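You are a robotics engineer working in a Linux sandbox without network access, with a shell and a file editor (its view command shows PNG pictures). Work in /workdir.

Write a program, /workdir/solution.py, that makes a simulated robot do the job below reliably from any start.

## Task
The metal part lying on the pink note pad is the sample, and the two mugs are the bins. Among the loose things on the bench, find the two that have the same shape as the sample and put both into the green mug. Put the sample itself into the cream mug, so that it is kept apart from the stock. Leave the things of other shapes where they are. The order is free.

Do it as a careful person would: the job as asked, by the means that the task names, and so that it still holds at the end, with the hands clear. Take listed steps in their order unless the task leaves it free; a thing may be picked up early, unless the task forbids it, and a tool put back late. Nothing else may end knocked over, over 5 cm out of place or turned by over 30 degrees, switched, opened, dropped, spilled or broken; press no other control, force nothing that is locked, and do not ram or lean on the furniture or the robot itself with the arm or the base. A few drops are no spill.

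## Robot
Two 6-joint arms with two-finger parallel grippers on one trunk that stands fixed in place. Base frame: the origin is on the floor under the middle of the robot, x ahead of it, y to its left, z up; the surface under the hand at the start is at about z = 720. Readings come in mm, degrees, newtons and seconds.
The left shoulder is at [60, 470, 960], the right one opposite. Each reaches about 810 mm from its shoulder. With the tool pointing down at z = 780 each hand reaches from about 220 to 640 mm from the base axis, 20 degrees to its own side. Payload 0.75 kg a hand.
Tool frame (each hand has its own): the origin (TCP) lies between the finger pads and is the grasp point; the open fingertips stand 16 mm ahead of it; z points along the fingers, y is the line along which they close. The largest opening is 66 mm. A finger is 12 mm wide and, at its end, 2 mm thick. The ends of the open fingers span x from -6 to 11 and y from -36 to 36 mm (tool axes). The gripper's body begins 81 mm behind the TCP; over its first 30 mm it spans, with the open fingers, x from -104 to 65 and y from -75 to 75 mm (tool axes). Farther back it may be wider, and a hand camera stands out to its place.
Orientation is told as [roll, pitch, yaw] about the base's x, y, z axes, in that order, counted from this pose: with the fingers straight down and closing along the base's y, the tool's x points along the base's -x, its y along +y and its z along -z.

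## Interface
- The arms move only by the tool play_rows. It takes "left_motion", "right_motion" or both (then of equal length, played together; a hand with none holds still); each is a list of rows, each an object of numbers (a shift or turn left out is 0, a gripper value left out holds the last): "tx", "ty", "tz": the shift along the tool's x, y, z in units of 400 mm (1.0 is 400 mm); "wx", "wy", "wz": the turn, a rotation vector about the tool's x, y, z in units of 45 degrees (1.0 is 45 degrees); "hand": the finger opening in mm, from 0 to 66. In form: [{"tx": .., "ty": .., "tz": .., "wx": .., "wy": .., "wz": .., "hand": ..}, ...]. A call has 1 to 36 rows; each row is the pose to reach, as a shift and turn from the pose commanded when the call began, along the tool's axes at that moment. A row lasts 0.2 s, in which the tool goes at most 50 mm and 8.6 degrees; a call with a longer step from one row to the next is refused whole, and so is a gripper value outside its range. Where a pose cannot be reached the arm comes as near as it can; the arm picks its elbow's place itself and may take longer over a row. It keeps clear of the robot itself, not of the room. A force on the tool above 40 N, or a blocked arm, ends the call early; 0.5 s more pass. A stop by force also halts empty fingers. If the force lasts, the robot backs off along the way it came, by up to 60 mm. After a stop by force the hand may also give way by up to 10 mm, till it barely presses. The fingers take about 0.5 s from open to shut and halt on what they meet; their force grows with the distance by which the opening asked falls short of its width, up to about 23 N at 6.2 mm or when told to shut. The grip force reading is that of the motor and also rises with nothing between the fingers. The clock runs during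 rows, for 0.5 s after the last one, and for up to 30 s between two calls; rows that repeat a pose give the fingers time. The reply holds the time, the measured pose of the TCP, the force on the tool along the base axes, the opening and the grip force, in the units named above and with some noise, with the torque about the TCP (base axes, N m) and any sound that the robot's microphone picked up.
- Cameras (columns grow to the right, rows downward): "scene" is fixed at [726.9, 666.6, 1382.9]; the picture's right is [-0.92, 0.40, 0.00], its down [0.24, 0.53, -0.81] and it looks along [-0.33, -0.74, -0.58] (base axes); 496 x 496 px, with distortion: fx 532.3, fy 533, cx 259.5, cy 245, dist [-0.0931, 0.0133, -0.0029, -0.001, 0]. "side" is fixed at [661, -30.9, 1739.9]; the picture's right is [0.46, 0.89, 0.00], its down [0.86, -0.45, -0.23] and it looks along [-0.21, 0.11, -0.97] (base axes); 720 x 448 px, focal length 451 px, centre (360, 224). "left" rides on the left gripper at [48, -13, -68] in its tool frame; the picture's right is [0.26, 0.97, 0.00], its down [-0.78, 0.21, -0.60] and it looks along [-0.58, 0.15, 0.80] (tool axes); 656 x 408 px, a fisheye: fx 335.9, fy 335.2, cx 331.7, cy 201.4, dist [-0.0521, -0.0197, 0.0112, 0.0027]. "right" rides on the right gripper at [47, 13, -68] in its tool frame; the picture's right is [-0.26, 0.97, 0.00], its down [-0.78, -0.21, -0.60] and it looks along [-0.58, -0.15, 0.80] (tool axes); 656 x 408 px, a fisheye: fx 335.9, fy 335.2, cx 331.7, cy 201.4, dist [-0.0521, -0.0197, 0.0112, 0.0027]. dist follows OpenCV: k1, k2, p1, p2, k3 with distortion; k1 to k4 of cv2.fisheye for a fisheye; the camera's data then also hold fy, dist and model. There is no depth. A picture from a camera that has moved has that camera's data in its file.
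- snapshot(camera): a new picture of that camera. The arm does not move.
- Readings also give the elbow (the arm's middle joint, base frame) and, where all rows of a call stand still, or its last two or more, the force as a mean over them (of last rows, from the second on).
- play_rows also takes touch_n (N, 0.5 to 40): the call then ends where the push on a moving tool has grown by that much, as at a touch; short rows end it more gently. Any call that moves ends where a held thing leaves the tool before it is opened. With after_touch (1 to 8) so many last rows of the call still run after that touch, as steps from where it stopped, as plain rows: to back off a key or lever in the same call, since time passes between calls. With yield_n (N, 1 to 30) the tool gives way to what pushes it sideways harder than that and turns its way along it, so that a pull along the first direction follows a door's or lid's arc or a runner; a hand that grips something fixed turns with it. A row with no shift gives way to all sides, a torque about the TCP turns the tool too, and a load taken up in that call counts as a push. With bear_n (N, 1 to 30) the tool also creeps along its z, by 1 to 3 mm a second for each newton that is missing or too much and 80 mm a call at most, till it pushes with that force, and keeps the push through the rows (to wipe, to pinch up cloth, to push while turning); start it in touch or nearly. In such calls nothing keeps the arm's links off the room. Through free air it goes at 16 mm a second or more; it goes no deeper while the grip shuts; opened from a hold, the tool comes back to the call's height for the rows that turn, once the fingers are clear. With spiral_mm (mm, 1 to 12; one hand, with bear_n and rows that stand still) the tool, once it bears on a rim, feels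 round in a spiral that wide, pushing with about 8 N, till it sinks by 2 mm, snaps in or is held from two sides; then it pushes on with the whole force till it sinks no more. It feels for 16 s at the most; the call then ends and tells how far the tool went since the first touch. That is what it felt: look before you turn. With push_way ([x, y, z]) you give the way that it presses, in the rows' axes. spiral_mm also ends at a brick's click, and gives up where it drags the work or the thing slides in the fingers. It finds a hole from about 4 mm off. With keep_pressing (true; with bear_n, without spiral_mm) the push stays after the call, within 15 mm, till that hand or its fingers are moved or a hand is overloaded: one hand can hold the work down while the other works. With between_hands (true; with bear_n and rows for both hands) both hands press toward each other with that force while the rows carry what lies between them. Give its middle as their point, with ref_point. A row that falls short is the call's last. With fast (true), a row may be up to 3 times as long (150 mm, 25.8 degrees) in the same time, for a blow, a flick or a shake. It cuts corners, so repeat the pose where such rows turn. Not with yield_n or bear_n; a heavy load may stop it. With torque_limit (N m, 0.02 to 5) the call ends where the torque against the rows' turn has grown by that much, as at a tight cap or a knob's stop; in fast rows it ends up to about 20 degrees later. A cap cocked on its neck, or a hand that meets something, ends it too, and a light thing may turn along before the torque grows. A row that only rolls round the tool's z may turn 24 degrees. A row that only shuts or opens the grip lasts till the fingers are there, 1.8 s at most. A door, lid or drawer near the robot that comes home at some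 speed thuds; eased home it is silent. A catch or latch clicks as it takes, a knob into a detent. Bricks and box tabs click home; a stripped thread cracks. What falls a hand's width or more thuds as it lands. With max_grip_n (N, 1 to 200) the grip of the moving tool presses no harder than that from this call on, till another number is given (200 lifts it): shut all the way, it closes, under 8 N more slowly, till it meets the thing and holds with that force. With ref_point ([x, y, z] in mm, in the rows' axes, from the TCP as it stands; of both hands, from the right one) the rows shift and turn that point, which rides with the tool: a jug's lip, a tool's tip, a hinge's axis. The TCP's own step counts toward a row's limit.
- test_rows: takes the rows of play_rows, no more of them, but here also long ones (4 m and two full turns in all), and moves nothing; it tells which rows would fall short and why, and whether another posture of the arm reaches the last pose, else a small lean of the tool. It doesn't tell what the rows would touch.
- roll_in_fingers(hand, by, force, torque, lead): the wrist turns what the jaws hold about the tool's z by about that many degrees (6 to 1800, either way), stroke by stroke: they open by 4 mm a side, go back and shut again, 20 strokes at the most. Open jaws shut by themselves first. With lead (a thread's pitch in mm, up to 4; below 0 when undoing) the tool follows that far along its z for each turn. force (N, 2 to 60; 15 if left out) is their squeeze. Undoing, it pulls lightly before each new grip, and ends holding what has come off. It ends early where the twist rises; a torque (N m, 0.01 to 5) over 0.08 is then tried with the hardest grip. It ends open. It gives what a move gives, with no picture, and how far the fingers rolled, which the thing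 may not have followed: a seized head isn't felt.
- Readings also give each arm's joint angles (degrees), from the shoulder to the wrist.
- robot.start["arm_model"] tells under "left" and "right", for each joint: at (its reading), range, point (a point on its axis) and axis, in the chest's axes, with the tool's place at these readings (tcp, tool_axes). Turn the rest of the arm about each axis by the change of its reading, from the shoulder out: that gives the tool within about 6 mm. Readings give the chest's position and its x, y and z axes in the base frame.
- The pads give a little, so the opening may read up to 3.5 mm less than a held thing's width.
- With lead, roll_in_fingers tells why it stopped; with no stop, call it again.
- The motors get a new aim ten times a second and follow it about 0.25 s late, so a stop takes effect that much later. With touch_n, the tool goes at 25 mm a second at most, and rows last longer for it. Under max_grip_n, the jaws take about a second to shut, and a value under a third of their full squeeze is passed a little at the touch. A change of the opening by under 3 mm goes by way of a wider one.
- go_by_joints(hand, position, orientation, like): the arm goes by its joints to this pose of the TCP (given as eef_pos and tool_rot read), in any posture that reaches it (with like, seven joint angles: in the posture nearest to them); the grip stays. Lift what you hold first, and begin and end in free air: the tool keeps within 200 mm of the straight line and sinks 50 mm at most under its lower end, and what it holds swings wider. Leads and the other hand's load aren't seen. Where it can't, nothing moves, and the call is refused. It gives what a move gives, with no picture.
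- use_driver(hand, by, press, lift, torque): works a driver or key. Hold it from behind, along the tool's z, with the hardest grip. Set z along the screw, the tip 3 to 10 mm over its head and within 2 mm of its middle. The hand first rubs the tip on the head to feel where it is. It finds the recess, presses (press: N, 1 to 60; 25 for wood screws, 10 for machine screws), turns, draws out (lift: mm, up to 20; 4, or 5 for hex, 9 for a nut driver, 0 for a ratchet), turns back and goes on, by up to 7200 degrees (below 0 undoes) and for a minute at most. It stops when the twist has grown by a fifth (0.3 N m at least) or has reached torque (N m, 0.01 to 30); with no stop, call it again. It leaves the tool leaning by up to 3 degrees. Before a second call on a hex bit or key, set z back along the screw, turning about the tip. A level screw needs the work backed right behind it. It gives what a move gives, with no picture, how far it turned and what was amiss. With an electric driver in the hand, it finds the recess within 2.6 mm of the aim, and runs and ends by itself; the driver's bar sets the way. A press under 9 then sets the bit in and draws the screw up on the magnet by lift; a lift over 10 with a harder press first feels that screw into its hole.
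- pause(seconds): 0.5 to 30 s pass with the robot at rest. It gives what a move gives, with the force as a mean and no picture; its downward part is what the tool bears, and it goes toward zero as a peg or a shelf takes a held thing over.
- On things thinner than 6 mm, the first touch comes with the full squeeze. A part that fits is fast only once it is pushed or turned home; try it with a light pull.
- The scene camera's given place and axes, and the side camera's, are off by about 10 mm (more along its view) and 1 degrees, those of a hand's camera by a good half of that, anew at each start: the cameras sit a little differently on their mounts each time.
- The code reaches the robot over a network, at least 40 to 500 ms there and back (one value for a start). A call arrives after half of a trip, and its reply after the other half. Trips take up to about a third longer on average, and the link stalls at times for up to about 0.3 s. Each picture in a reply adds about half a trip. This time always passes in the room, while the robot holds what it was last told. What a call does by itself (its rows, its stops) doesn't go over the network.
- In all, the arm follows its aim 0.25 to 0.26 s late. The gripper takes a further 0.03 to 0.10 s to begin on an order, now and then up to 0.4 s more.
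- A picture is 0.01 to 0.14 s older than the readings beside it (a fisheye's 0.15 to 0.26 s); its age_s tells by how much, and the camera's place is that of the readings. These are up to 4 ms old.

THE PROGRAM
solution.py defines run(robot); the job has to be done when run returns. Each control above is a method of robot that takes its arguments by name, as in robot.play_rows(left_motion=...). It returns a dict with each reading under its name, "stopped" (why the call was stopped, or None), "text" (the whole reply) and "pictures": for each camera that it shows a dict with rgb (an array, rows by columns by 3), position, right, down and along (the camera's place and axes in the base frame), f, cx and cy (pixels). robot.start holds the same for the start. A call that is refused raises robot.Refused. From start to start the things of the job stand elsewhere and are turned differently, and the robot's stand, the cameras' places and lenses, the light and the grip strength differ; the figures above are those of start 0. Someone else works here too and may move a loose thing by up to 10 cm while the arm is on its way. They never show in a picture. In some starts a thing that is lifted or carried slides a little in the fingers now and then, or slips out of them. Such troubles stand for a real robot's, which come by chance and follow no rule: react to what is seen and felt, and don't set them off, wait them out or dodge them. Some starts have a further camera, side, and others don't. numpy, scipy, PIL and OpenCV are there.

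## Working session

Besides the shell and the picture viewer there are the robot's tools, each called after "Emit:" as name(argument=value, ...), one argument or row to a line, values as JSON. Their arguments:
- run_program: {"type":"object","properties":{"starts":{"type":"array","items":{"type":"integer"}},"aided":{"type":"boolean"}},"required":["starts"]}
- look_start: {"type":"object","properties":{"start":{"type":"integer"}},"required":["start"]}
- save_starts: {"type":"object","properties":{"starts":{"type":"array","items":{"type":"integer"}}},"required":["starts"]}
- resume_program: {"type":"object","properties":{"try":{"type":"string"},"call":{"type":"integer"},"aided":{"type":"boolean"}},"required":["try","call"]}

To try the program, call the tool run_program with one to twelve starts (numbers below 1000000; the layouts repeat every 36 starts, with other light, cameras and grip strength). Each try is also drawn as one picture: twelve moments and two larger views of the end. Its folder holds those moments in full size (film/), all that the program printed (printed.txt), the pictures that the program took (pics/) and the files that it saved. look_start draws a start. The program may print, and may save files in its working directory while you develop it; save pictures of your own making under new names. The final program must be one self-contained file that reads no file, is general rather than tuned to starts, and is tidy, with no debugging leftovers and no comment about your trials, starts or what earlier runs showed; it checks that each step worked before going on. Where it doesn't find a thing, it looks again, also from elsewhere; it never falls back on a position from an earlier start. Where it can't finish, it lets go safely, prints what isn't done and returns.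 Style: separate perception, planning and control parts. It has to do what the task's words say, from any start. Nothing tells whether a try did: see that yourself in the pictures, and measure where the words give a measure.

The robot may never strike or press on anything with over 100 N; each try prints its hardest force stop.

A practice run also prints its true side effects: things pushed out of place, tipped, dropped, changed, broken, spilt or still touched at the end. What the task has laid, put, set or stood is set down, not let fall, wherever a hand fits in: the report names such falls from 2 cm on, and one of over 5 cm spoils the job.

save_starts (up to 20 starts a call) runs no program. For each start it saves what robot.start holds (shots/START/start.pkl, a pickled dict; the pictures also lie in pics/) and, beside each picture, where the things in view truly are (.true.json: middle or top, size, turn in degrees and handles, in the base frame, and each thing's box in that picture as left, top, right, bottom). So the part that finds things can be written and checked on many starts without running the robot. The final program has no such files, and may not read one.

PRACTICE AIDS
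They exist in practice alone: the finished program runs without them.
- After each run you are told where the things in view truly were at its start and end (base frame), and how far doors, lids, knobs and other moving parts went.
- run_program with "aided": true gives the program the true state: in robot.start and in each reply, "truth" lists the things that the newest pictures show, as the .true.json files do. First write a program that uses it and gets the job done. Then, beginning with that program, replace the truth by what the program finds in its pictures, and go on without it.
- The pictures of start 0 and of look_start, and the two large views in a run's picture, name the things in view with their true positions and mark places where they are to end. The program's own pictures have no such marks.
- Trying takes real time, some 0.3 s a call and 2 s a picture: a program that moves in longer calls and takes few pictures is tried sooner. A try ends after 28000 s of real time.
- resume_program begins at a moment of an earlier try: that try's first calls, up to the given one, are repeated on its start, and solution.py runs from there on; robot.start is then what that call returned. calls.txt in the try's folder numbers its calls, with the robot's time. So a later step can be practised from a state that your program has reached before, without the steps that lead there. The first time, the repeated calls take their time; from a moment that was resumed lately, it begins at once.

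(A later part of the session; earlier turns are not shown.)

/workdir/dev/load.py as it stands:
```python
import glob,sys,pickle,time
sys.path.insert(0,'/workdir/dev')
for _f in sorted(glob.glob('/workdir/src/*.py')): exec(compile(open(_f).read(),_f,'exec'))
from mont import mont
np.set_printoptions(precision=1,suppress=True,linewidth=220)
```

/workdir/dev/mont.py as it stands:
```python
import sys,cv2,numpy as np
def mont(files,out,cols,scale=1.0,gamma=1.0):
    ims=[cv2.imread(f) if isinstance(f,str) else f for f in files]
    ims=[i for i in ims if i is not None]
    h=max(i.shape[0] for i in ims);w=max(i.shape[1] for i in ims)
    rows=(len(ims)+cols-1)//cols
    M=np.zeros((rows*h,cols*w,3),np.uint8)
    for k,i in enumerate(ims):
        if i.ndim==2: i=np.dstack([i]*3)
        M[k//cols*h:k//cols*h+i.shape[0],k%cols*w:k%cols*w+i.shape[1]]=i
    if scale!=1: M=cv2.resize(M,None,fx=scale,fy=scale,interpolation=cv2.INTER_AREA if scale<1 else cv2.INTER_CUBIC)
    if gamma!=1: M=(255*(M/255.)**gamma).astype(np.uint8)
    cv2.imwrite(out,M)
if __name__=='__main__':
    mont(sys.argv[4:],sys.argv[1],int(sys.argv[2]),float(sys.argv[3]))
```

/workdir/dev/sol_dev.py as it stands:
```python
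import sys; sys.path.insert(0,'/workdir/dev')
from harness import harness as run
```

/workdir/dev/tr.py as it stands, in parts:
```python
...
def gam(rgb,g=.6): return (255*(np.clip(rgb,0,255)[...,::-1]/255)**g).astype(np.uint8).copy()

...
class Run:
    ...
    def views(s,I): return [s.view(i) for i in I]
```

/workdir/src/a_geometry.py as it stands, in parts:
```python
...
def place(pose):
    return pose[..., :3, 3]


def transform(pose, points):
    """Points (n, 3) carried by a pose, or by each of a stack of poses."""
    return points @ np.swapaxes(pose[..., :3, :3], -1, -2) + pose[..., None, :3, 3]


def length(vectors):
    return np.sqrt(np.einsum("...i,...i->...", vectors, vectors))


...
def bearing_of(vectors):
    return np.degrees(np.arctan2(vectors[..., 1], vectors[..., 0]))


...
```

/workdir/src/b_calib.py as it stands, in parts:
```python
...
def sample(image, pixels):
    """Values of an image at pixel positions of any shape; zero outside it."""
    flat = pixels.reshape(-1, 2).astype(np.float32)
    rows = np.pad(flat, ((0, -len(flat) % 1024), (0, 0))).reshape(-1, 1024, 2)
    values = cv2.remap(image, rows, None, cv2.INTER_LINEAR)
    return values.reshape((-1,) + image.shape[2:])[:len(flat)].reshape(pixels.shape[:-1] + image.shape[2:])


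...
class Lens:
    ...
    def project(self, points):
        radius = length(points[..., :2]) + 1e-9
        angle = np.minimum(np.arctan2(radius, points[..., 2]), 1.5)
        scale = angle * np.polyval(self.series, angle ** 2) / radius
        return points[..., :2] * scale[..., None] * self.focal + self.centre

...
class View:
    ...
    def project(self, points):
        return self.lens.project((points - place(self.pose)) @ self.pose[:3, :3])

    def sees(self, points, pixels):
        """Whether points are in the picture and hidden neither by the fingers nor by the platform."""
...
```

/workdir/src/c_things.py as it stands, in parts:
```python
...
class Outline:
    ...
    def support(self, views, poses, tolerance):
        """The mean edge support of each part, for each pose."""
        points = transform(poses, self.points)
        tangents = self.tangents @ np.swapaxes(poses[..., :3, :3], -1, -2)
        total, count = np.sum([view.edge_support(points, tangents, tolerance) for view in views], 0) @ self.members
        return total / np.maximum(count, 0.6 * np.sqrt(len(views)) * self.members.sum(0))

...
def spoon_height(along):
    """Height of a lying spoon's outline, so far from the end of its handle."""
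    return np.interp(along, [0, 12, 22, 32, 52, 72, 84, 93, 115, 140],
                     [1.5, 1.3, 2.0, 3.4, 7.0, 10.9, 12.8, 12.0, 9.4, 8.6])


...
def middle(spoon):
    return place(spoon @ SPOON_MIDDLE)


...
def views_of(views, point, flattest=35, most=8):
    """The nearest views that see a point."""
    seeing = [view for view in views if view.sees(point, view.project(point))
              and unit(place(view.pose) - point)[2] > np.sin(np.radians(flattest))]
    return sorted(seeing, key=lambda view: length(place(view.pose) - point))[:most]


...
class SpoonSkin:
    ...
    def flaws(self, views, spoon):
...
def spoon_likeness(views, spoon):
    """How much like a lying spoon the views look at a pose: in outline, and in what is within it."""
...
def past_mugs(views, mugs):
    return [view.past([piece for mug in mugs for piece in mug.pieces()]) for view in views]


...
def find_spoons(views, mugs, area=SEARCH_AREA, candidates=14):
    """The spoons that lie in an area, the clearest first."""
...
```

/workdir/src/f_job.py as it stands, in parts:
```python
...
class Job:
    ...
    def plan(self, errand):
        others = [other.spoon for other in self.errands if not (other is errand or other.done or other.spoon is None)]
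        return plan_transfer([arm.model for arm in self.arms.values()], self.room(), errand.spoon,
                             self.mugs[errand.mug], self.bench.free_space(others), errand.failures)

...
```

Emit:
run_program(
  starts=[1,2,4,6,9,34],
  aided=true,
)

```text
start 1: the program ran to its end; ended at 360 s after 245 calls; force stops 0; side effects: none; picture: runs/010_start1/film.png
truly, at the start (base frame, mm): teaspoon middle [319.0, 224.0, 727.0], turned -179.0 degrees; mug middle [547.0, 196.0, 767.0], turned -169.0 degrees; teaspoon middle [281.0, -8.0, 727.0], turned 9.0 degrees; teaspoon middle [495.0, -170.0, 736.0], turned -90.0 degrees; mug middle [632.0, -131.0, 767.0], turned 11.0 degrees; usb stick middle [345.0, -120.0, 724.0], turned -90.0 degrees; sticky notes middle [495.0, -170.0, 725.0], turned -90.0 degrees; pencil middle [360.0, 150.0, 724.0], turned -5.0 degrees; room key middle [415.0, 70.0, 721.0], turned -90.0 degrees; marker pen middle [400.0, 340.0, 729.0], turned -10.0 degrees; right bench drawer middle [444.0, -199.0, 593.0], slid to 0.0 (shut 0.0, open 360.0)
truly, at the end (base frame, mm): teaspoon middle [580.0, 215.0, 791.0], turned -139.0 degrees; mug middle [547.0, 196.0, 767.0], turned -169.0 degrees; teaspoon middle [584.0, 193.0, 789.0], turned -176.0 degrees; teaspoon middle [637.0, -140.0, 791.0], turned 170.0 degrees; mug middle [632.0, -131.0, 767.0], turned 11.0 degrees; marker pen middle [400.0, 340.0, 729.0], turned -10.0 degrees
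truly, parts that move: right bench drawer slides from 0 (shut) to 360 (open) mm: 0 at the start, 0 to 0 on the way, 0 at the end; left bench drawer slides from 0 (shut) to 360 (open) mm: 0 at the start, 0 to 0 on the way, 0 at the end
77 With the sample: the right arm stopped: stopped (right hand): the held thing left the tool; the commanded pose is now the measured one.
144 With the first matching spoon: the first matching spoon is no longer under the hand.

start 2: the program ran to its end; ended at 339 s after 229 calls; force stops 0; side effects: none; picture: runs/010_start2/film.png
truly, at the start (base frame, mm): teaspoon middle [279.0, 206.0, 727.0], turned 178.0 degrees; mug middle [438.0, 264.0, 767.0], turned 81.0 degrees; teaspoon middle [218.0, 79.0, 727.0], turned 6.0 degrees; teaspoon middle [395.0, -170.0, 736.0], turned -90.0 degrees; mug middle [537.0, -116.0, 767.0], turned 45.0 degrees; usb stick middle [245.0, -120.0, 724.0], turned -90.0 degrees; sticky notes middle [395.0, -170.0, 725.0], turned -90.0 degrees; room key middle [315.0, 70.0, 721.0], turned -90.0 degrees; pencil middle [260.0, 150.0, 724.0], turned -5.0 degrees; marker pen middle [300.0, 340.0, 729.0], turned -10.0 degrees
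truly, at the end (base frame, mm): teaspoon middle [440.0, 266.0, 791.0], turned -105.0 degrees; mug middle [438.0, 264.0, 767.0], turned 81.0 degrees; teaspoon middle [449.0, 236.0, 787.0], turned -179.0 degrees; teaspoon middle [518.0, -110.0, 790.0], turned -70.0 degrees; mug middle [537.0, -116.0, 767.0], turned 45.0 degrees; marker pen middle [300.0, 340.0, 729.0], turned -10.0 degrees; right white pillow middle [630.0, -606.0, 794.0]
truly, parts that move: right lamp switch turns from -7 (shut) to 7 (open) degrees: 7 at the start, 7 to 7 on the way, 7 at the end; left lamp switch turns from -7 (shut) to 7 (open) degrees: -7 at the start, -7 to -7 on the way, -7 at the end

start 4: the program ran to its end; ended at 559 s after 449 calls; force stops 0; side effects: none; picture: runs/010_start4/film.png
truly, at the start (base frame, mm): teaspoon middle [319.0, 225.0, 727.0], turned 72.0 degrees; mug middle [600.0, 111.0, 767.0], turned -67.0 degrees; teaspoon middle [470.0, -75.0, 727.0], turned 6.0 degrees; teaspoon middle [545.0, -220.0, 736.0], turned -90.0 degrees; mug middle [652.0, -96.0, 767.0], turned 167.0 degrees; pencil middle [410.0, 100.0, 724.0], turned -5.0 degrees; room key middle [465.0, 20.0, 721.0], turned -90.0 degrees; marker pen middle [450.0, 290.0, 729.0], turned -10.0 degrees; usb stick middle [395.0, -170.0, 724.0], turned -90.0 degrees
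truly, at the end (base frame, mm): teaspoon middle [594.0, 109.0, 789.0], turned 95.0 degrees; mug middle [600.0, 111.0, 767.0], turned -67.0 degrees; teaspoon middle [600.0, 106.0, 791.0], turned 114.0 degrees; teaspoon middle [681.0, -85.0, 790.0], turned -138.0 degrees; mug middle [652.0, -96.0, 767.0], turned 168.0 degrees; marker pen middle [450.0, 290.0, 729.0], turned -10.0 degrees
truly, parts that move: left bench drawer slides from 0 (shut) to 360 (open) mm: 0 at the start, 0 to 0 on the way, 0 at the end; right bench drawer slides from 0 (shut) to 360 (open) mm: 0 at the start, 0 to 0 on the way, 0 at the end
75 With the sample: the right arm stopped: stopped in row 6 (right hand): the held thing left the tool; the commanded pose is now the measured one.
138 With the first matching spoon: the right fingers stand 0.0 mm apart, which is no spoon's handle.
184 With the first matching spoon: the left arm stopped: stopped in row 6 (left hand): the held thing left the tool; the commanded pose is now the measure

start 6: the program ran to its end; ended at 1166 s after 801 calls; force stops 0; side effects: none; picture: runs/010_start6/film.png
truly, at the start (base frame, mm): teaspoon middle [329.0, 276.0, 727.0], turned 113.0 degrees; mug middle [583.0, 170.0, 767.0], turned 79.0 degrees; teaspoon middle [455.0, -98.0, 727.0], turned 171.0 degrees; teaspoon middle [545.0, -220.0, 736.0], turned -90.0 degrees; mug middle [696.0, -155.0, 767.0], turned 140.0 degrees; usb stick middle [395.0, -170.0, 724.0], turned -90.0 degrees; pencil middle [410.0, 100.0, 724.0], turned -5.0 degrees; room key middle [465.0, 20.0, 721.0], turned -90.0 degrees; sticky notes middle [545.0, -220.0, 725.0], turned -90.0 degrees; marker pen middle [450.0, 290.0, 729.0], turned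 -10.0 degrees; right bench drawer middle [494.0, -249.0, 593.0], slid to 0.0 (shut 0.0, open 360.0)
truly, at the end (base frame, mm): teaspoon middle [577.0, 138.0, 786.0], turned 122.0 degrees; mug middle [583.0, 170.0, 767.0], turned 79.0 degrees; teaspoon middle [601.0, 152.0, 791.0], turned 175.0 degrees; teaspoon middle [725.0, -152.0, 791.0], turned -137.0 degrees; mug middle [696.0, -155.0, 767.0], turned 140.0 degrees; marker pen middle [450.0, 290.0, 729.0], turned -10.0 degrees
truly, parts that move: right bench drawer slides from 0 (shut) to 360 (open) mm: 0 at the start, 0 to 0 on the way, 0 at the end; left bench drawer slides from 0 (shut) to 360 (open) mm: 0 at the start, 0 to 0 on the way, 0 at the end; right lamp switch turns from -7 (shut) to 7 (open) degrees: 7 at the start, 7 to 7 on the way, 7 at the end
119 With the sample: neither arm can take the sample to its mug.
376 With the sample: neither arm can take the sample to its mug.
556 With the sample: neither arm can take the sample to its mug.
647 With the sample: neither arm can take the sample to its mug.
660 With the sample: neither arm can take the sample to its mug.
672 With the first matching spoon: the first matching spoon is no longer under the hand.
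801 NOT done: the sample into the cream mug.

start 9: the program ran to its end; ended at 655 s after 543 calls; force stops 1, the hardest at 40 N; side effects: none; picture: runs/010_start9/film.png
truly, at the start (base frame, mm): teaspoon middle [399.0, 265.0, 727.0], turned -22.0 degrees; mug middle [455.0, 119.0, 767.0], turned -95.0 degrees; teaspoon middle [227.0, 57.0, 727.0], turned 53.0 degrees; teaspoon middle [395.0, -170.0, 736.0], turned -90.0 degrees; mug middle [602.0, -40.0, 767.0], turned -122.0 degrees; sticky notes middle [395.0, -170.0, 725.0], turned -90.0 degrees; usb stick middle [245.0, -120.0, 724.0], turned -90.0 degrees; room key middle [315.0, 70.0, 721.0], turned -90.0 degrees; pencil middle [260.0, 150.0, 724.0], turned -5.0 degrees; marker pen middle [300.0, 340.0, 729.0], turned -10.0 degrees; front left coiled white cable wide plug middle [606.0, 239.0, 735.0], turned 36.0 degrees; coiled ivory cable small plug middle [618.0, 154.0, 732.0], turned -163.0 degrees
truly, at the end (base frame, mm): teaspoon middle [453.0, 112.0, 793.0], turned 113.0 degrees; mug middle [455.0, 119.0, 767.0], turned -95.0 degrees; teaspoon middle [475.0, 147.0, 791.0], turned -151.0 degrees; teaspoon middle [620.0, -4.0, 792.0], turned -109.0 degrees; mug middle [602.0, -40.0, 767.0], turned -122.0 degrees; marker pen middle [300.0, 340.0, 729.0], turned -10.0 degrees
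truly, parts that move: right lamp switch turns from -7 (shut) to 7 (open) degrees: 7 at the start, 7 to 7 on the way, 7 at the end; left lamp switch turns from -7 (shut) to 7 (open) degrees: -7 at the start, -7 to -7 on the way, -7 at the end; fan speed dial turns from 0 (shut) to 240 (open) degrees: 0 at the start, 0 to 0 on the way, 0 at the end; organiser box lid turns from 0 (shut) to 200 (open) degrees: 188.4 at the start, 188.4 to 188.4 on the way, 188.4 at the end; left organiser box latch turns from 0 (shut) to 110 (open) degrees: 88 at the start, 88 to 88 on the way, 88 at the end
77 With the sample: the right fingers stand 0.0 mm apart, which is no spoon's handle.
133 With the sample: neither arm can take the sample to its mug.
140 With the sample: neither arm can take the sample to its mug.
147 With the sample: neither arm can take the sample to its mug.
233 With the sample: the right arm has no way there: it found no way there; nothing moved.
233 With the sample: the right arm has no way there: it found no way there; nothing moved.
233 With the sample: the right arm has no way there: it found no way there; nothing moved.
233 With the sample: the right arm has no way there: it found no way there; nothing moved.
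233 With the sample: the right arm has no way there: it found no way there; nothing moved.
252 With the first matching spoon: the left fingers stand 0.0 mm apart, which is no spoon's handle.
271 With the first matching spoon: the left fingers stand 0.0 mm apart, which is no spoon's handle.
290 With the first matching spoon: the left fingers stand 0.0 mm apart, which is no spoon's handle.
336 With the first matching spoon: the left arm stopped: stopped in row 3 (left hand): the held thing left the tool; the commanded pose is now the measure
441 With the second matching spoon: the left arm stopped: stopped (left hand): the force on the tool passed its limit at 40 N (the readings are from after
528 NOT done: the sample into the cream mug.

start 34: the program ran to its end; ended at 1349 s after 1000 calls; force stops 0; side effects: teaspoon is still touched; picture: runs/010_start34/film.png
truly, at the start (base frame, mm): teaspoon middle [386.0, 218.0, 727.0], turned -176.0 degrees; mug middle [403.0, -16.0, 767.0], turned -3.0 degrees; teaspoon middle [203.0, 31.0, 727.0], turned 0.0 degrees; teaspoon middle [395.0, -220.0, 736.0], turned -90.0 degrees; mug middle [560.0, -68.0, 767.0], turned 85.0 degrees; usb stick middle [245.0, -170.0, 724.0], turned -90.0 degrees; sticky notes middle [395.0, -220.0, 725.0], turned -90.0 degrees; room key middle [315.0, 20.0, 721.0], turned -90.0 degrees; pencil middle [260.0, 100.0, 724.0], turned -5.0 degrees; marker pen middle [300.0, 290.0, 729.0], turned -10.0 degrees; front left coiled white cable wide plug middle [606.0, 189.0, 735.0], turned 36.0 degrees; coiled ivory cable small plug middle [618.0, 104.0, 732.0], turned -163.0 degrees; front left coiled white cable middle [626.0, 188.0, 727.0]; coiled ivory cable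 middle [637.0, 126.0, 727.0]; front left coiled white cable small plug middle [630.0, 211.0, 734.0], turned 56.0 degrees; coiled ivory cable wide plug middle [658.0, 121.0, 735.0], turned -150.0 degrees
truly, at the end (base frame, mm): teaspoon middle [400.0, -2.0, 790.0], turned -114.0 degrees; mug middle [403.0, -16.0, 767.0], turned -3.0 degrees; teaspoon middle [317.0, 465.0, 1050.0], turned -138.0 degrees; teaspoon middle [558.0, -67.0, 789.0], turned -96.0 degrees; mug middle [560.0, -68.0, 767.0], turned 85.0 degrees; marker pen middle [300.0, 290.0, 729.0], turned -10.0 degrees; sticky notes middle [403.0, -218.0, 725.0], turned -91.0 degrees
truly, parts that move: right lamp switch turns from -7 (shut) to 7 (open) degrees: 7 at the start, 7 to 7 on the way, 7 at the end; left lamp switch turns from -7 (shut) to 7 (open) degrees: -7 at the start, -7 to -7 on the way, -7 at the end
208 With the second matching spoon: the left arm stopped: stopped in row 6 (left hand): the held thing left the tool; the commanded pose is now the measur
231 With the second matching spoon: the left fingers stand 1.9 mm apart, which is no spoon's handle.
234 While recovering: the left fingers stand 1.6 mm apart, which is no spoon's handle.
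235 While recovering: the left fingers stand 1.6 mm apart, which is no spoon's handle.
236 While recovering: the left fingers stand 1.6 mm apart, which is no spoon's handle.
1000 NOT done: the second matching spoon into the green mug.
```

```bash
cd /workdir && cat > dev/picks.py <<'E'
import sys,re,glob,numpy as np
def parse(l):
    A=[np.array(eval(x)) for x in re.findall(r'\[[-\d., ]+\]',l)];w=re.search(r'\] (-?[\d.]+)( |$)',l)
    return dict(pos=A[0] if A else None,f=A[1] if A else None,w=float(w.group(1)) if w else None,T=[eval(x) for x in re.findall(r"\('t'[^)]*\)",l)],left='left the tool' in l)
for d in sorted(sum([glob.glob(f'/workdir/runs/{int(a):03d}_*') for a in sys.argv[1:]],[])):
    S=[None]+[parse(l.strip()) for l in open(d+'/spy.txt')];J=open(d+'/job.txt').read().splitlines();print(d[14:]);plan=''
    for k,l in enumerate(J):
        if ' plan ' in l: plan=l[l.index(' d')-1:] if ' d' in l else ''
        if ' land ' in l and 'spoon_below' in J[k-1]:
            n=int(l.split()[0]);p=S[n]['pos'];near=lambda m:min(S[m]['T'],key=lambda t:np.linalg.norm(np.array(t[1:4])-p)) if S[m]['T'] else None
            ws=[];m=n+1
            while m<len(S) and len(ws)<7:
                if S[m]['w'] is not None and S[m]['w']<60:
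                    if S[m]['w']>15: break
                    ws.append(S[m]['w'])
                m+=1
            a,b,c=near(n),near(n+1),near(n+2)
            print('  %3d %-34s w0 %.1f'%(n,plan.replace('z0.0 ',''),S[n]['w']),'z',a and a[3],'tilt',a and (a[5],b[5],c[5]),'moved',a and np.array(b[1:5])-a[1:5],'F',S[n]['f'][2],S[n+1]['f'][2],ws)
E
python3 dev/picks.py 9 10
```

```text
009_start0
   73 r d47 t5 r-0                       w0 22.0 z 736 tilt (1, 7, 13) moved [1 0 0 1] F 0.9 -0.2 [6.7, 0.0]
   92 r d47 t5 r-0                       w0 22.0 z 735 tilt (13, 3, 3) moved [2 1 0 1] F 6.0 6.6 [6.4, 6.4, 6.4, 6.4, 6.4, 6.4, 6.4]
  162 r d47 t-5 r-0  via 400 -40 -40     w0 21.8 z 727 tilt (18, 15, 15) moved [0 1 0 1] F 7.4 6.4 [6.1, 6.1, 6.1, 6.1, 6.1, 6.1, 6.1]
  192 l d47 t20 r-0                      w0 22.0 z 727 tilt (18, 17, 18) moved [2 1 0 2] F 5.4 6.5 [6.1, 6.1, 6.1, 6.1, 6.1, 6.1, 6.1]
  235 l d47 t10 r-0                      w0 20.9 z 727 tilt (0, 1, 18) moved [ 2 -2  0  0] F 12.8 6.1 [6.4, 0.0]
  254 l d47 t10 r-0                      w0 22.9 z 727 tilt (18, 11, 11) moved [ 0 -2  0  2] F 10.8 8.3 [6.1, 6.1, 6.1, 6.1, 6.1, 6.1, 6.1]
010_start1
   73 r d47 t10 r-0                      w0 22.3 z 736 tilt (1, 6, 8) moved [1 0 0 0] F 0.1 0.4 [6.5, 6.5, 0.0, 0.0]
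  101 r d47 t20 r-0                      w0 22.3 z 728 tilt (176, 177, 177) moved [ 1  1  0 -3] F 7.4 3.0 [6.2, 6.2, 5.9, 5.9, 5.9, 5.9, 5.9]
  170 l d47 t10 r-0                      w0 22.3 z 727 tilt (13, 5, 5) moved [ 1  0  0 -1] F 14.2 9.5 [5.9, 5.9, 5.9, 5.9, 5.9, 5.9, 5.9]
  213 l d47 t-5 r-0 F                    w0 22.0 z 727 tilt (0, 0, 1) moved [ 0 -1  0  0] F 9.0 8.5 [6.5, 6.5, 6.5, 6.2, 6.2, 6.2, 6.2]
010_start2
   74 r d47 t10 r-0                      w0 22.0 z 736 tilt (1, 3, 3) moved [-1  1  0  0] F 9.9 8.1 [6.4, 6.4, 6.4, 6.2, 6.2, 6.2, 6.2]
  125 l d47 t5 r-0 F                     w0 23.1 z 727 tilt (0, 1, 0) moved [ 1 -1  0 -1] F 16.3 12.0 [6.6, 6.6, 6.6, 6.6, 6.6, 6.6, 6.6]
  171 l d76 t-20 r-0 F via 360 20 40     w0 22.4 z 727 tilt (0, 4, 4) moved [ 0 -1  0 -1] F 11.1 9.3 [4.4, 4.4, 4.4, 4.4, 4.6, 4.6, 4.6]
  198 l d47 t10 r-0                      w0 20.9 z 727 tilt (0, 1, 0) moved [ 0 -1  0  1] F 9.8 7.8 [6.2, 6.2, 5.9, 5.9, 5.9, 5.9, 5.9]
010_start34
   74 r d47 t5 r-0                       w0 21.9 z 736 tilt (1, 5, 5) moved [0 1 0 0] F 9.7 7.6 [6.5, 6.5, 6.2, 6.2, 6.2, 6.2, 6.2]
  121 l d47 t10 r-0                      w0 21.6 z 727 tilt (0, 2, 2) moved [ 0 -1  0  1] F 10.7 8.6 [6.5, 6.5, 6.5, 6.5, 6.5, 6.2, 6.2]
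  178 l d76 t-30 r-0  via 320 180 -160   w0 22.7 z 727 tilt (0, 7, 7) moved [ 0 -1  0  0] F 8.8 8.1 [4.3, 4.3, 4.3, 4.3, 4.3, 4.3, 4.3]
  206 l d47 t10 r-0                      w0 21.9 z 727 tilt (13, 10, 18) moved [ 0 -1  0 -1] F 10.7 9.9 [6.5, 0.0]
  226 l d47 t10 r-0                      w0 22.7 z 727 tilt (18, 16, 20) moved [ 1 -1  0  2] F 10.0 9.1 [6.2, 5.9, 1.6, 1.9, 1.9, 1.9, 1.9]
010_start4
   73 r d47 t5 r-0                       w0 22.0 z 736 tilt (1, 10, 17) moved [-3  0  0 -2] F -1.4 -0.5 [6.1, 0.0]
   91 r d47 t0 r-0                       w0 22.3 z 736 tilt (17, 7, 8) moved [ 4  0 -1  2] F 1.4 0.7 [6.4, 6.4, 6.4, 6.4, 6.4, 6.4, 6.4]
  136 r d47 t5 r-0  via 400 -40 -40      w0 22.3 z 727 tilt (0, 1, 0) moved [2 2 0 0] F 9.5 6.9 [6.1, 0.0]
  155 r d47 t5 r-0  via 400 -40 -40      w0 21.8 z 727 tilt (0, 1, 1) moved [ 1 -1  0  0] F 7.5 6.7 [6.1, 6.1, 6.1, 6.1, 6.1]
  182 l d47 t20 r-0                      w0 22.0 z 727 tilt (0, 1, 5) moved [-1 -1  0  1] F 9.3 6.2 [6.1, 0.0]
  201 l d47 t20 r-0                      w0 22.0 z 727 tilt (5, 2, 2) moved [0 1 0 5] F 7.0 4.5 [6.1, 6.1, 5.8, 5.8, 5.8, 5.8, 5.8]
  246 l d47 t10 r-0                      w0 22.3 z 727 tilt (0, 3, 3) moved [-2  0  1  0] F 11.7 14.4 [6.4, 6.4, 6.4, 6.1, 6.1, 6.1, 6.1]
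010_start6
   74 r d47 t5 r-0                       w0 22.2 z 736 tilt (1, 2, 2) moved [0 0 0 0] F 8.4 5.7 [6.6, 6.6, 6.6, 6.6, 6.6, 6.6, 6.6]
  697 r d47 z1.1 t-15 r-6  via 380 -20 -100 w0 22.7 z 727 tilt (0, 1, 2) moved [0 0 0 0] F 9.0 8.3 [6.2, 6.2, 6.2, 6.2, 6.2, 6.2, 6.2]
  724 l d47 t10 r-0                      w0 21.8 z 727 tilt (0, 2, 1) moved [ 3 -1  0 -2] F 6.7 6.7 [6.4, 6.4, 6.4, 6.4, 6.4, 6.4, 6.4]
  770 l d47 t10 r-0                      w0 21.6 z 727 tilt (0, 3, 3) moved [3 1 0 2] F 15.1 11.1 [6.2, 6.2, 6.2, 6.2, 6.2, 6.2, 6.2]
010_start9
   75 r d47 t20 r-0                      w0 22.3 z 736 tilt (1, 6, 13) moved [0 0 0 1] F 8.1 8.2 [6.5, 0.0]
   95 r d47 t20 r-0                      w0 22.3 z 736 tilt (13, 2, 4) moved [-1  0  0 -1] F 9.1 7.7 [6.5, 6.5, 6.5, 6.5, 6.5, 6.5, 6.5]
  251 l d47 z1.1 t-25 r6  via 300 -20 -160 w0 22.0 z 727 tilt (0, 0, 0) moved [0 0 0 0] F -2.0 -2.5 [0.0]
  270 l d47 z1.1 t-25 r6  via 300 -20 -160 w0 21.7 z 727 tilt (0, 0, 0) moved [0 0 0 0] F -1.6 -1.6 [0.0]
  289 l d55 z1.1 t-20 r6  via 300 -20 -160 w0 22.0 z 727 tilt (0, 0, 0) moved [0 0 0 0] F -2.7 -1.9 [0.0]
  307 l d65 z1.1 t-20 r6  via 300 -20 -160 w0 20.8 z 727 tilt (0, 5, 6) moved [ 1 -1  0  1] F 11.2 7.9 [5.0, 5.0, 5.0, 5.0, 5.0, 5.0, 5.0]
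  334 l d47 t10 r-0                      w0 22.0 z 727 tilt (5, 4, 18) moved [0 3 0 1] F -1.7 -0.8 [6.2, 0.0]
  353 l d47 t10 r-0                      w0 21.7 z 727 tilt (18, 14, 15) moved [-1  1  1  1] F -1.0 0.8 [6.2, 6.2, 6.2, 6.2, 6.2, 6.2, 6.2]
  399 l d47 t10 r-0                      w0 22.0 z 727 tilt (0, 1, 1) moved [2 0 1 0] F 15.4 10.4 [6.5, 6.5, 6.2, 6.2, 6.2, 5.9, 5.9]
```

```bash
cd /workdir && sed -n '134,139p' runs/010_start4/calls.txt | cut -c1-200; cat > solution.py <<'E'
import numpy as np
def run(robot):
    r=robot.start;side=min(('left','right'),key=lambda s:r[s+'_gripper_width'])
    for k in range(16):
        r=robot.play_rows(**{side+'_motion':[dict(tz=-5/400)]})
        s=robot.snapshot(camera=side);p=np.array(r[side+'_eef_pos'])
        t=min([t for t in s['truth'] if t['name']=='teaspoon'],key=lambda t:np.linalg.norm(t['centre']-p))
        print(p,r[side+'_gripper_width'],r[side+'_gripper_force'],t['centre'],t['tilt'],(r['stopped'] or '')[:40])
E
```

```text
134 177.5 s play_rows
135 179.5 s play_rows
136 180.3 s play_rows
137 181.8 s play_rows
138 183.6 s play_rows
139 185.3 s play_rows
```

Emit:
resume_program(
  try="010_start4",
  call=137,
  aided=true,
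)

```text
start 4: the program ran to its end; ended at 196 s after 32 calls; force stops 0; side effects: none; picture: runs/011_start4/film.png
truly, at the start (base frame, mm): teaspoon middle [319.0, 225.0, 727.0], turned 72.0 degrees; mug middle [600.0, 111.0, 767.0], turned -67.0 degrees; teaspoon middle [470.0, -75.0, 727.0], turned 6.0 degrees; teaspoon middle [545.0, -220.0, 736.0], turned -90.0 degrees; mug middle [652.0, -96.0, 767.0], turned 167.0 degrees; pencil middle [410.0, 100.0, 724.0], turned -5.0 degrees; room key middle [465.0, 20.0, 721.0], turned -90.0 degrees; marker pen middle [450.0, 290.0, 729.0], turned -10.0 degrees; usb stick middle [395.0, -170.0, 724.0], turned -90.0 degrees
truly, at the end (base frame, mm): teaspoon middle [319.0, 225.0, 727.0], turned 72.0 degrees; mug middle [600.0, 111.0, 767.0], turned -67.0 degrees; teaspoon middle [459.0, -80.0, 727.0], turned 5.0 degrees; teaspoon middle [681.0, -85.0, 790.0], turned -138.0 degrees; mug middle [652.0, -96.0, 767.0], turned 168.0 degrees; usb stick middle [395.0, -170.0, 724.0], turned -90.0 degrees; room key middle [465.0, 20.0, 721.0], turned -90.0 degrees; sticky notes middle [554.0, -219.0, 725.0], turned -91.0 degrees; pencil middle [410.0, 100.0, 724.0], turned -5.0 degrees; right bench drawer middle [494.0, -249.0, 593.0], slid to 0.0 (shut 0.0, open 360.0); marker pen middle [450.0, 290.0, 729.0], turned -10.0 degrees; coiled ivory cable small plug middle [768.0, 104.0, 732.0], turned -163.0 degrees; coiled ivory cable middle [787.0, 126.0, 727.0]; front left coiled white cable wide plug middle [756.0, 189.0, 735.0], turned 36.0 degrees; coiled ivory cable wide plug middle [808.0, 121.0, 735.0], turned -150.0 degrees; front left coiled white cable middle [776.0, 188.0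, 727.0]
truly, parts that move: left bench drawer slides from 0 (shut) to 360 (open) mm: 0 at the start, 0 to 0 on the way, 0 at the end; right bench drawer slides from 0 (shut) to 360 (open) mm: 0 at the start, 0 to 0 on the way, 0 at the end
[446.7 -74.2 737.1] 6.1 33.0 [472.0, -73.0, 727.0] 1 
[446.1 -74.9 737.1] 6.1 32.9 [471.0, -74.0, 727.0] 1 
[444.5 -76.8 737. ] 6.1 32.8 [469.0, -76.0, 727.0] 1 
[442.6 -78.8 737. ] 6.1 33.2 [468.0, -78.0, 727.0] 0 
[440.6 -81.  738.2] 6.1 33.3 [466.0, -81.0, 728.0] 1 
[440.6 -81.4 743.7] 6.1 32.8 [466.0, -81.0, 734.0] 1 
[440.7 -81.  748.9] 6.1 32.9 [466.0, -81.0, 739.0] 1 
[440.5 -81.2 753.3] 6.1 33.4 [466.0, -81.0, 743.0] 1 
[440.6 -80.9 759. ] 6.1 33.2 [466.0, -81.0, 749.0] 0 
[440.2 -81.6 764.4] 7.5 0.1 [459.0, -81.0, 728.0] 6 
[439.6 -82.  768.9] 0.0 25.6 [459.0, -80.0, 727.0] 13 stopped in row 1 (right hand): the held 
[438.9 -82.9 768.8] 0.0 25.9 [459.0, -80.0, 727.0] 13 
[437.8 -83.9 769. ] 0.0 25.5 [459.0, -80.0, 727.0] 13 
[436.7 -85.2 769.2] 0.0 25.7 [459.0, -80.0, 727.0] 13 
[436.2 -85.7 772. ] 0.0 25.6 [459.0, -80.0, 727.0] 13 
[436.8 -84.9 778.5] 0.0 25.4 [459.0, -80.0, 727.0] 13
```

```bash
cd /workdir && cp dev/sol_dev.py solution.py; sed -n '2,40p' runs/010_start6/job.txt | cut -c1-220
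```

```text
 60 bundle [ 33  54  48  83 150  40  35  62  65  12 160  60  61  87  48  25  60  46]
 60 find_mugs 0-17 [('green', array([576., 153., 817.]), 78), ('cream', array([ 707., -167.,  815.]), 135)]
 60 find_spoons 0-17 ['(452 -97 728 y171 p1)0.56', '(325 277 728 y112 p1)0.45', '(542 -219 735 y-89 p1)0.41']
 60 plan the sample 4.8 r d47 z0.0 t5 r-0 
 66 find_spoons 18-19 ['(452 -97 728 y171 p1)0.79', '(542 -215 731 y-90 p0)0.36']
 70 spoon_below 20-20 ('(543 -214 731 y-90 p0)', array([62.,  0., 39.,  0.,  1.]))
 74 land (array([2.7, 1.2, 6.9]), 730.6, [-16.8, -11.4, 8.4])
 79 bring_over 4.8 bend 1 tip [-7. -8. 12.] pitch 71
 84 mug_has_moved 22-22 ('cream', False, array([-0.,  1.,  0.]), 0.71)
 84 measure_hold 21-22 (6.6, 'd45 z7.4 t4 r2 ', ('d41 z1.1 t5 r5 ', array([67., 55., 46., 58.,  1.])))
 85 bring_over 3.4 bend 1 tip [-4. -5. 12.] pitch 77
 88 mug_has_moved 23-23 ('cream', False, array([-1.,  3.,  0.]), 0.66)
 90 release [-14.8, -5.2, 8.3]
103 find_mugs 24-26 [('cream', array([ 707., -166.,  816.]), 138)]
103 find_spoons 24-26 ['(840 31 722 y-168 p8 OVER)0.30']
103 plan the sample NONE
111 find_spoons 27-28 []
119 find_spoons 29-30 ['(925 52 737 y32 p-0)0.39', '(969 224 744 y-111 p28 OVER)0.28']
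119 plan the sample NONE
119 PRINT With the sample: neither arm can take the sample to its mug.
119 plan the sample NONE
125 find_spoons 31-32 []
131 find_spoons 33-34 []
190 find_mugs 35-52 [('green', array([576., 152., 815.]), 78), ('cream', array([ 706., -167.,  816.]), 147)]
190 find_spoons 35-52 ['(451 -97 726 y171 p-0)0.54', '(324 277 728 y112 p1)0.50']
200 find_mugs 53-55 [('cream', array([ 707., -167.,  816.]), 138), ('cream', array([ 860., -194.,  815.]), 138)]
200 find_spoons 53-55 ['(844 32 721 y-173 p3 OVER)0.40']
200 plan the sample NONE
209 find_spoons 56-57 []
215 find_spoons 58-59 []
273 find_mugs 60-77 [('green', array([576., 153., 817.]), 81), ('cream', array([ 706., -167.,  816.]), 147)]
273 find_spoons 60-77 ['(451 -97 727 y171 p-1)0.55', '(324 277 729 y112 p1)0.37']
284 find_mugs 78-80 [('cream', array([ 707., -167.,  816.]), 138)]
284 find_spoons 78-80 ['(843 33 720 y-171 p4 OVER)0.38']
284 plan the sample NONE
293 find_spoons 81-82 []
299 find_spoons 83-84 []
357 find_mugs 85-102 [('green', array([576., 153., 817.]), 78), ('cream', array([ 708., -167.,  814.]), 135)]
357 find_spoons 85-102 ['(451 -97 727 y171 p-0)0.55', '(325 277 728 y112 p1)0.45']
```

```bash
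cd /workdir && awk '$1>=96 && $1<=252 || $1>=425 && $1<=470' runs/010_start9/job.txt | uniq | cut -c1-260; sed -n '249,252p;436,443p' runs/010_start9/spy.txt | sed 's/(.t.,.*//' | cut -c1-330
```

```text
 99 bring_over 2.7 bend 1 tip [-1. -6.  6.] pitch 63
105 mug_has_moved 25-25 ('cream', False, array([-3.,  3.,  0.]), 0.57)
105 measure_hold 24-25 (6.5, 'd45 z4.1 t19 r18 ', ('d44 z0.9 t24 r9 ', array([66., 53., 45., 26.,  8.])))
106 bring_over 1.3 bend 1 tip [-0. -1.  6.] pitch 66
109 mug_has_moved 26-26 ('cream', False, array([-3.,  4.,  0.]), 0.44)
111 release [-13.5, -6.4, 6.9]
124 find_mugs 27-29 [('cream', array([615., -30., 814.]), 237), ('green', array([460., 132., 815.]), 255)]
124 find_spoons 27-29 ['(700 78 729 y-171 p-5 OVER)0.36']
124 plan the sample NONE
133 find_spoons 30-31 ['(854 217 730 y103 p1)0.35']
133 plan the sample NONE
133 PRINT With the sample: neither arm can take the sample to its mug.
133 plan the sample NONE
140 find_spoons 32-33 ['(857 208 728 y96 p1 OVER)0.24']
140 plan the sample NONE
140 PRINT With the sample: neither arm can take the sample to its mug.
140 plan the sample NONE
147 find_spoons 34-35 ['(836 286 740 y109 p-0)0.25']
147 plan the sample NONE
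147 PRINT With the sample: neither arm can take the sample to its mug.
147 plan the sample NONE
153 find_spoons 36-37 ['(664 206 729 y108 p11 OVER)0.25']
153 plan the sample 21.8 l d65 z2.3 t-25 r-12  via 400 -20 119
159 find_spoons 38-39 ['(409 261 726 y-20 p-4)0.38']
168 find_spoons 40-41 []
226 find_mugs 42-59 [('green', array([459., 133., 815.]), 264), ('cream', array([614., -32., 815.]), 234)]
226 find_spoons 42-59 ['(231 55 727 y53 p-1)0.59', '(404 260 728 y-22 p-1)0.56', '(151 -426 736 y85 p-4)0.26']
226 plan the sample NONE
232 find_spoons 60-61 []
233 PRINT With the sample: the right arm has no way there: it found no way there; nothing moved.
233 plan the sample NONE
233 PRINT With the sample: the right arm has no way there: it found no way there; nothing moved.
233 plan the sample NONE
233 PRINT With the sample: the right arm has no way there: it found no way there; nothing moved.
233 plan the sample NONE
233 PRINT With the sample: the right arm has no way there: it found no way there; nothing moved.
233 plan the sample NONE
233 PRINT With the sample: the right arm has no way there: it found no way there; nothing moved.
233 plan the first matching spoon 11.6 l d47 z1.1 t-25 r6  via 300 -20 -160
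241 find_spoons 62-63 ['(231 55 725 y53 p0)0.51']
247 spoon_below 64-64 ('(231 55 725 y53 p0)', array([48.,  0.,  7.,  0.,  1.]))
251 land (array([ 0.1,  1.3, 17.8]), 738.9, [-2.8, 5.4, -2.0])
252 PRINT With the first matching spoon: the left fingers stand 0.0 mm apart, which is no spoon's handle.
429 find_mugs 92-94 [('green', array([459., 132., 815.]), 276), ('cream', array([612., -28., 817.]), 237)]
429 find_spoons 92-94 ['(640 274 739 y-156 p2)0.27']
429 plan the second matching spoon 12.0 l d47 z1.1 t-15 r6 
436 find_spoons 95-96 []
441 PRINT With the second matching spoon: the left arm stopped: stopped (left hand): the force on the tool passed its limit at 40 N (the readings are from after the stop); the commanded pose is now the measured one.
441 plan the second matching spoon 12.0 l d47 z1.1 t-15 r6 
447 find_spoons 98-99 []
455 find_spoons 100-101 []
249 play_rows left 309.4  [215.9, 48.1, 751.1] [-6.1, 13.4, 6.7] 22.0 
250 play_rows left 310.9  [216.1, 47.7, 751.2] [-4.0, 7.5, 5.0] 22.0 
251 play_rows left 311.7  [215.5, 48.8, 751.3] [-2.8, 5.4, -2.0] 22.0 
252 play_rows left 313.2  [215.5, 48.7, 751.5] [-1.6, 1.2, -2.5] 0.0 
436 snapshot left None     
437 go_by_joints left 549.5  [601.4, 314.9, 843.5] [-25.7, 6.7, 0.9] 65.4 
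438 go_by_joints left 550.9  [642.2, 330.5, 872.8] [-35.9, 1.5, -1.5] 65.4 
439 pause seconds 551.9     
440 snapshot left None     
441 go_by_joints left 553.4 stopped (left hand): the force on the tool passed its limit at 40 N (the readings are from after the stop); the commanded pose is now the measured one [628.5, 294.5, 860.1] [-34.2, 9.5, -2.0] 65.4 
442 go_by_joints left 555.1  [617.7, 250.3, 880.8] [35.0, -14.2, 0.3] 65.4 
443 pause seconds 556.1     
```

```bash
cd /workdir && cat > dev/t_set.py <<'E'
from tr import *
import load,os
load.LEAST_LIKENESS=.08
x,y=np.meshgrid(np.arange(-24,165.),np.arange(-36,37.));PTS=np.stack([x,y,spoon_height(x)],-1)
for r in sys.argv[1:]:
    R=Run(r);out=[];ns=0
    for k,(name,I,a,res) in enumerate(R.calls):
        if name!='find_spoons': continue
        if len(I)>10:
            ns+=1
            if ns>3: continue
        V=R.views(I);T=[t for i in I for t in R.L[i]['truth'] if t['name']=='teaspoon' and t['centre'][2]<750]
        W=past_mugs(V,a[0])
        for p in find_spoons(V,*a):
            ok=any(length((middle(p)-t['centre'])[:2])<14 and abs((bearing_of(p[:3,0])-t['yaw']+180)%360-180)<10 for t in T)
            near=views_of(W,place(p@SPOON_BOWL));P=transform(p,PTS);px=[v.project(P) for v in near]
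            out.append(dict(run=r,call=k,I=I,pose=p,ok=ok,like=spoon_likeness(W,p),sup=LYING_SPOON.support(near,p,.8),flaws=SPOON_SKIN.flaws(near,p),
                rgb=np.array([sample(v.rgb,u) for v,u in zip(near,px)]),cast=np.array([v.cast for v in near]),seen=np.array([v.sees(P,u) for v,u in zip(near,px)])))
    pickle.dump(out,open(f'/workdir/dev/set_{r}.pkl','wb'));print(r,len(out),sum(o['ok'] for o in out))
E
cd dev; export OMP_NUM_THREADS=1; (time python3 t_set.py 9_0 10_1 10_2 10_6 &  time python3 t_set.py 10_4 10_9 10_34; wait) 2>&1 | grep -v "^$\|user\|sys"
```

```text
9_0 80 12
10_1 23 10
10_2 20 8
10_6 102 14
real	3m1.115s
10_4 39 13
10_9 57 16
10_34 41 10
real	3m2.529s
```

```bash
cd /workdir/dev && python3 - <<'E'
from tr import *
D=[o for f in sorted(glob.glob('set_*.pkl')) for o in pickle.load(open(f,'rb'))]
T=sorted([o for o in D if o['ok']],key=lambda o:o['like']);F=sorted([o for o in D if not o['ok']],key=lambda o:-o['like'])
print([round(o['like'],2) for o in T]);print([round(o['like'],2) for o in F[:60]])
def tile(o):
    im=np.vstack([gam(o['rgb'][i%len(o['rgb'])]) for i in (0,1)]);cv2.putText(im,'%.2f %d'%(o['like'],len(o['rgb'])),(2,12),0,.4,(0,0,255));return np.pad(im,((0,4),(0,4),(0,0)))
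mont([tile(o) for o in T[:18]+F[:30]],'/tmp/a.png',6)
E
```

```text
[np.float64(0.3), np.float64(0.31), np.float64(0.31), np.float64(0.31), np.float64(0.32), np.float64(0.34), np.float64(0.35), np.float64(0.36), np.float64(0.36), np.float64(0.36), np.float64(0.37), np.float64(0.37), np.float64(0.37), np.float64(0.38), np.float64(0.39), np.float64(0.39), np.float64(0.41), np.float64(0.41), np.float64(0.41), np.float64(0.43), np.float64(0.43), np.float64(0.43), np.float64(0.44), np.float64(0.44), np.float64(0.44), np.float64(0.44), np.float64(0.44), np.float64(0.44), np.float64(0.45), np.float64(0.45), np.float64(0.45), np.float64(0.45), np.float64(0.45), np.float64(0.46), np.float64(0.46), np.float64(0.46), np.float64(0.46), np.float64(0.47), np.float64(0.47), np.float64(0.47), np.float64(0.47), np.float64(0.48), np.float64(0.48), np.float64(0.48), np.float64(0.48), np.float64(0.49), np.float64(0.49), np.float64(0.5), np.float64(0.5), np.float64(0.5), np.float64(0.5), np.float64(0.5), np.float64(0.5), np.float64(0.5), np.float64(0.51), np.float64(0.51), np.float64(0.52), np.float64(0.52), np.float64(0.52), np.float64(0.52), np.float64(0.53), np.float64(0.54), np.float64(0.54), np.float64(0.55), np.float64(0.55), np.float64(0.55), np.float64(0.55), np.float64(0.55), np.float64(0.55), np.float64(0.55), np.float64(0.56), np.float64(0.56), np.float64(0.57), np.float64(0.57), np.float64(0.58), np.float64(0.59), np.float64(0.59), np.float64(0.59), np.float64(0.61), np.float64(0.62), np.float64(0.64), np.float64(0.65), np.float64(0.79)]
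[np.float64(0.53), np.float64(0.45), np.float64(0.43), np.float64(0.42), np.float64(0.4), np.float64(0.39), np.float64(0.38), np.float64(0.37), np.float64(0.36), np.float64(0.36), np.float64(0.35), np.float64(0.32), np.float64(0.32), np.float64(0.31), np.float64(0.31), np.float64(0.3), np.float64(0.28), np.float64(0.28), np.float64(0.28), np.float64(0.27), np.float64(0.27), np.float64(0.27), np.float64(0.26), np.float64(0.26), np.float64(0.26), np.float64(0.26), np.float64(0.26), np.float64(0.25), np.float64(0.25), np.float64(0.25), np.float64(0.24), np.float64(0.24), np.float64(0.24), np.float64(0.24), np.float64(0.24), np.float64(0.23), np.float64(0.23), np.float64(0.23), np.float64(0.23), np.float64(0.22), np.float64(0.22), np.float64(0.22), np.float64(0.22), np.float64(0.21), np.float64(0.21), np.float64(0.21), np.float64(0.21), np.float64(0.21), np.float64(0.21), np.float64(0.21), np.float64(0.21), np.float64(0.21), np.float64(0.21), np.float64(0.21), np.float64(0.2), np.float64(0.2), np.float64(0.2), np.float64(0.2), np.float64(0.2), np.float64(0.2)]
```

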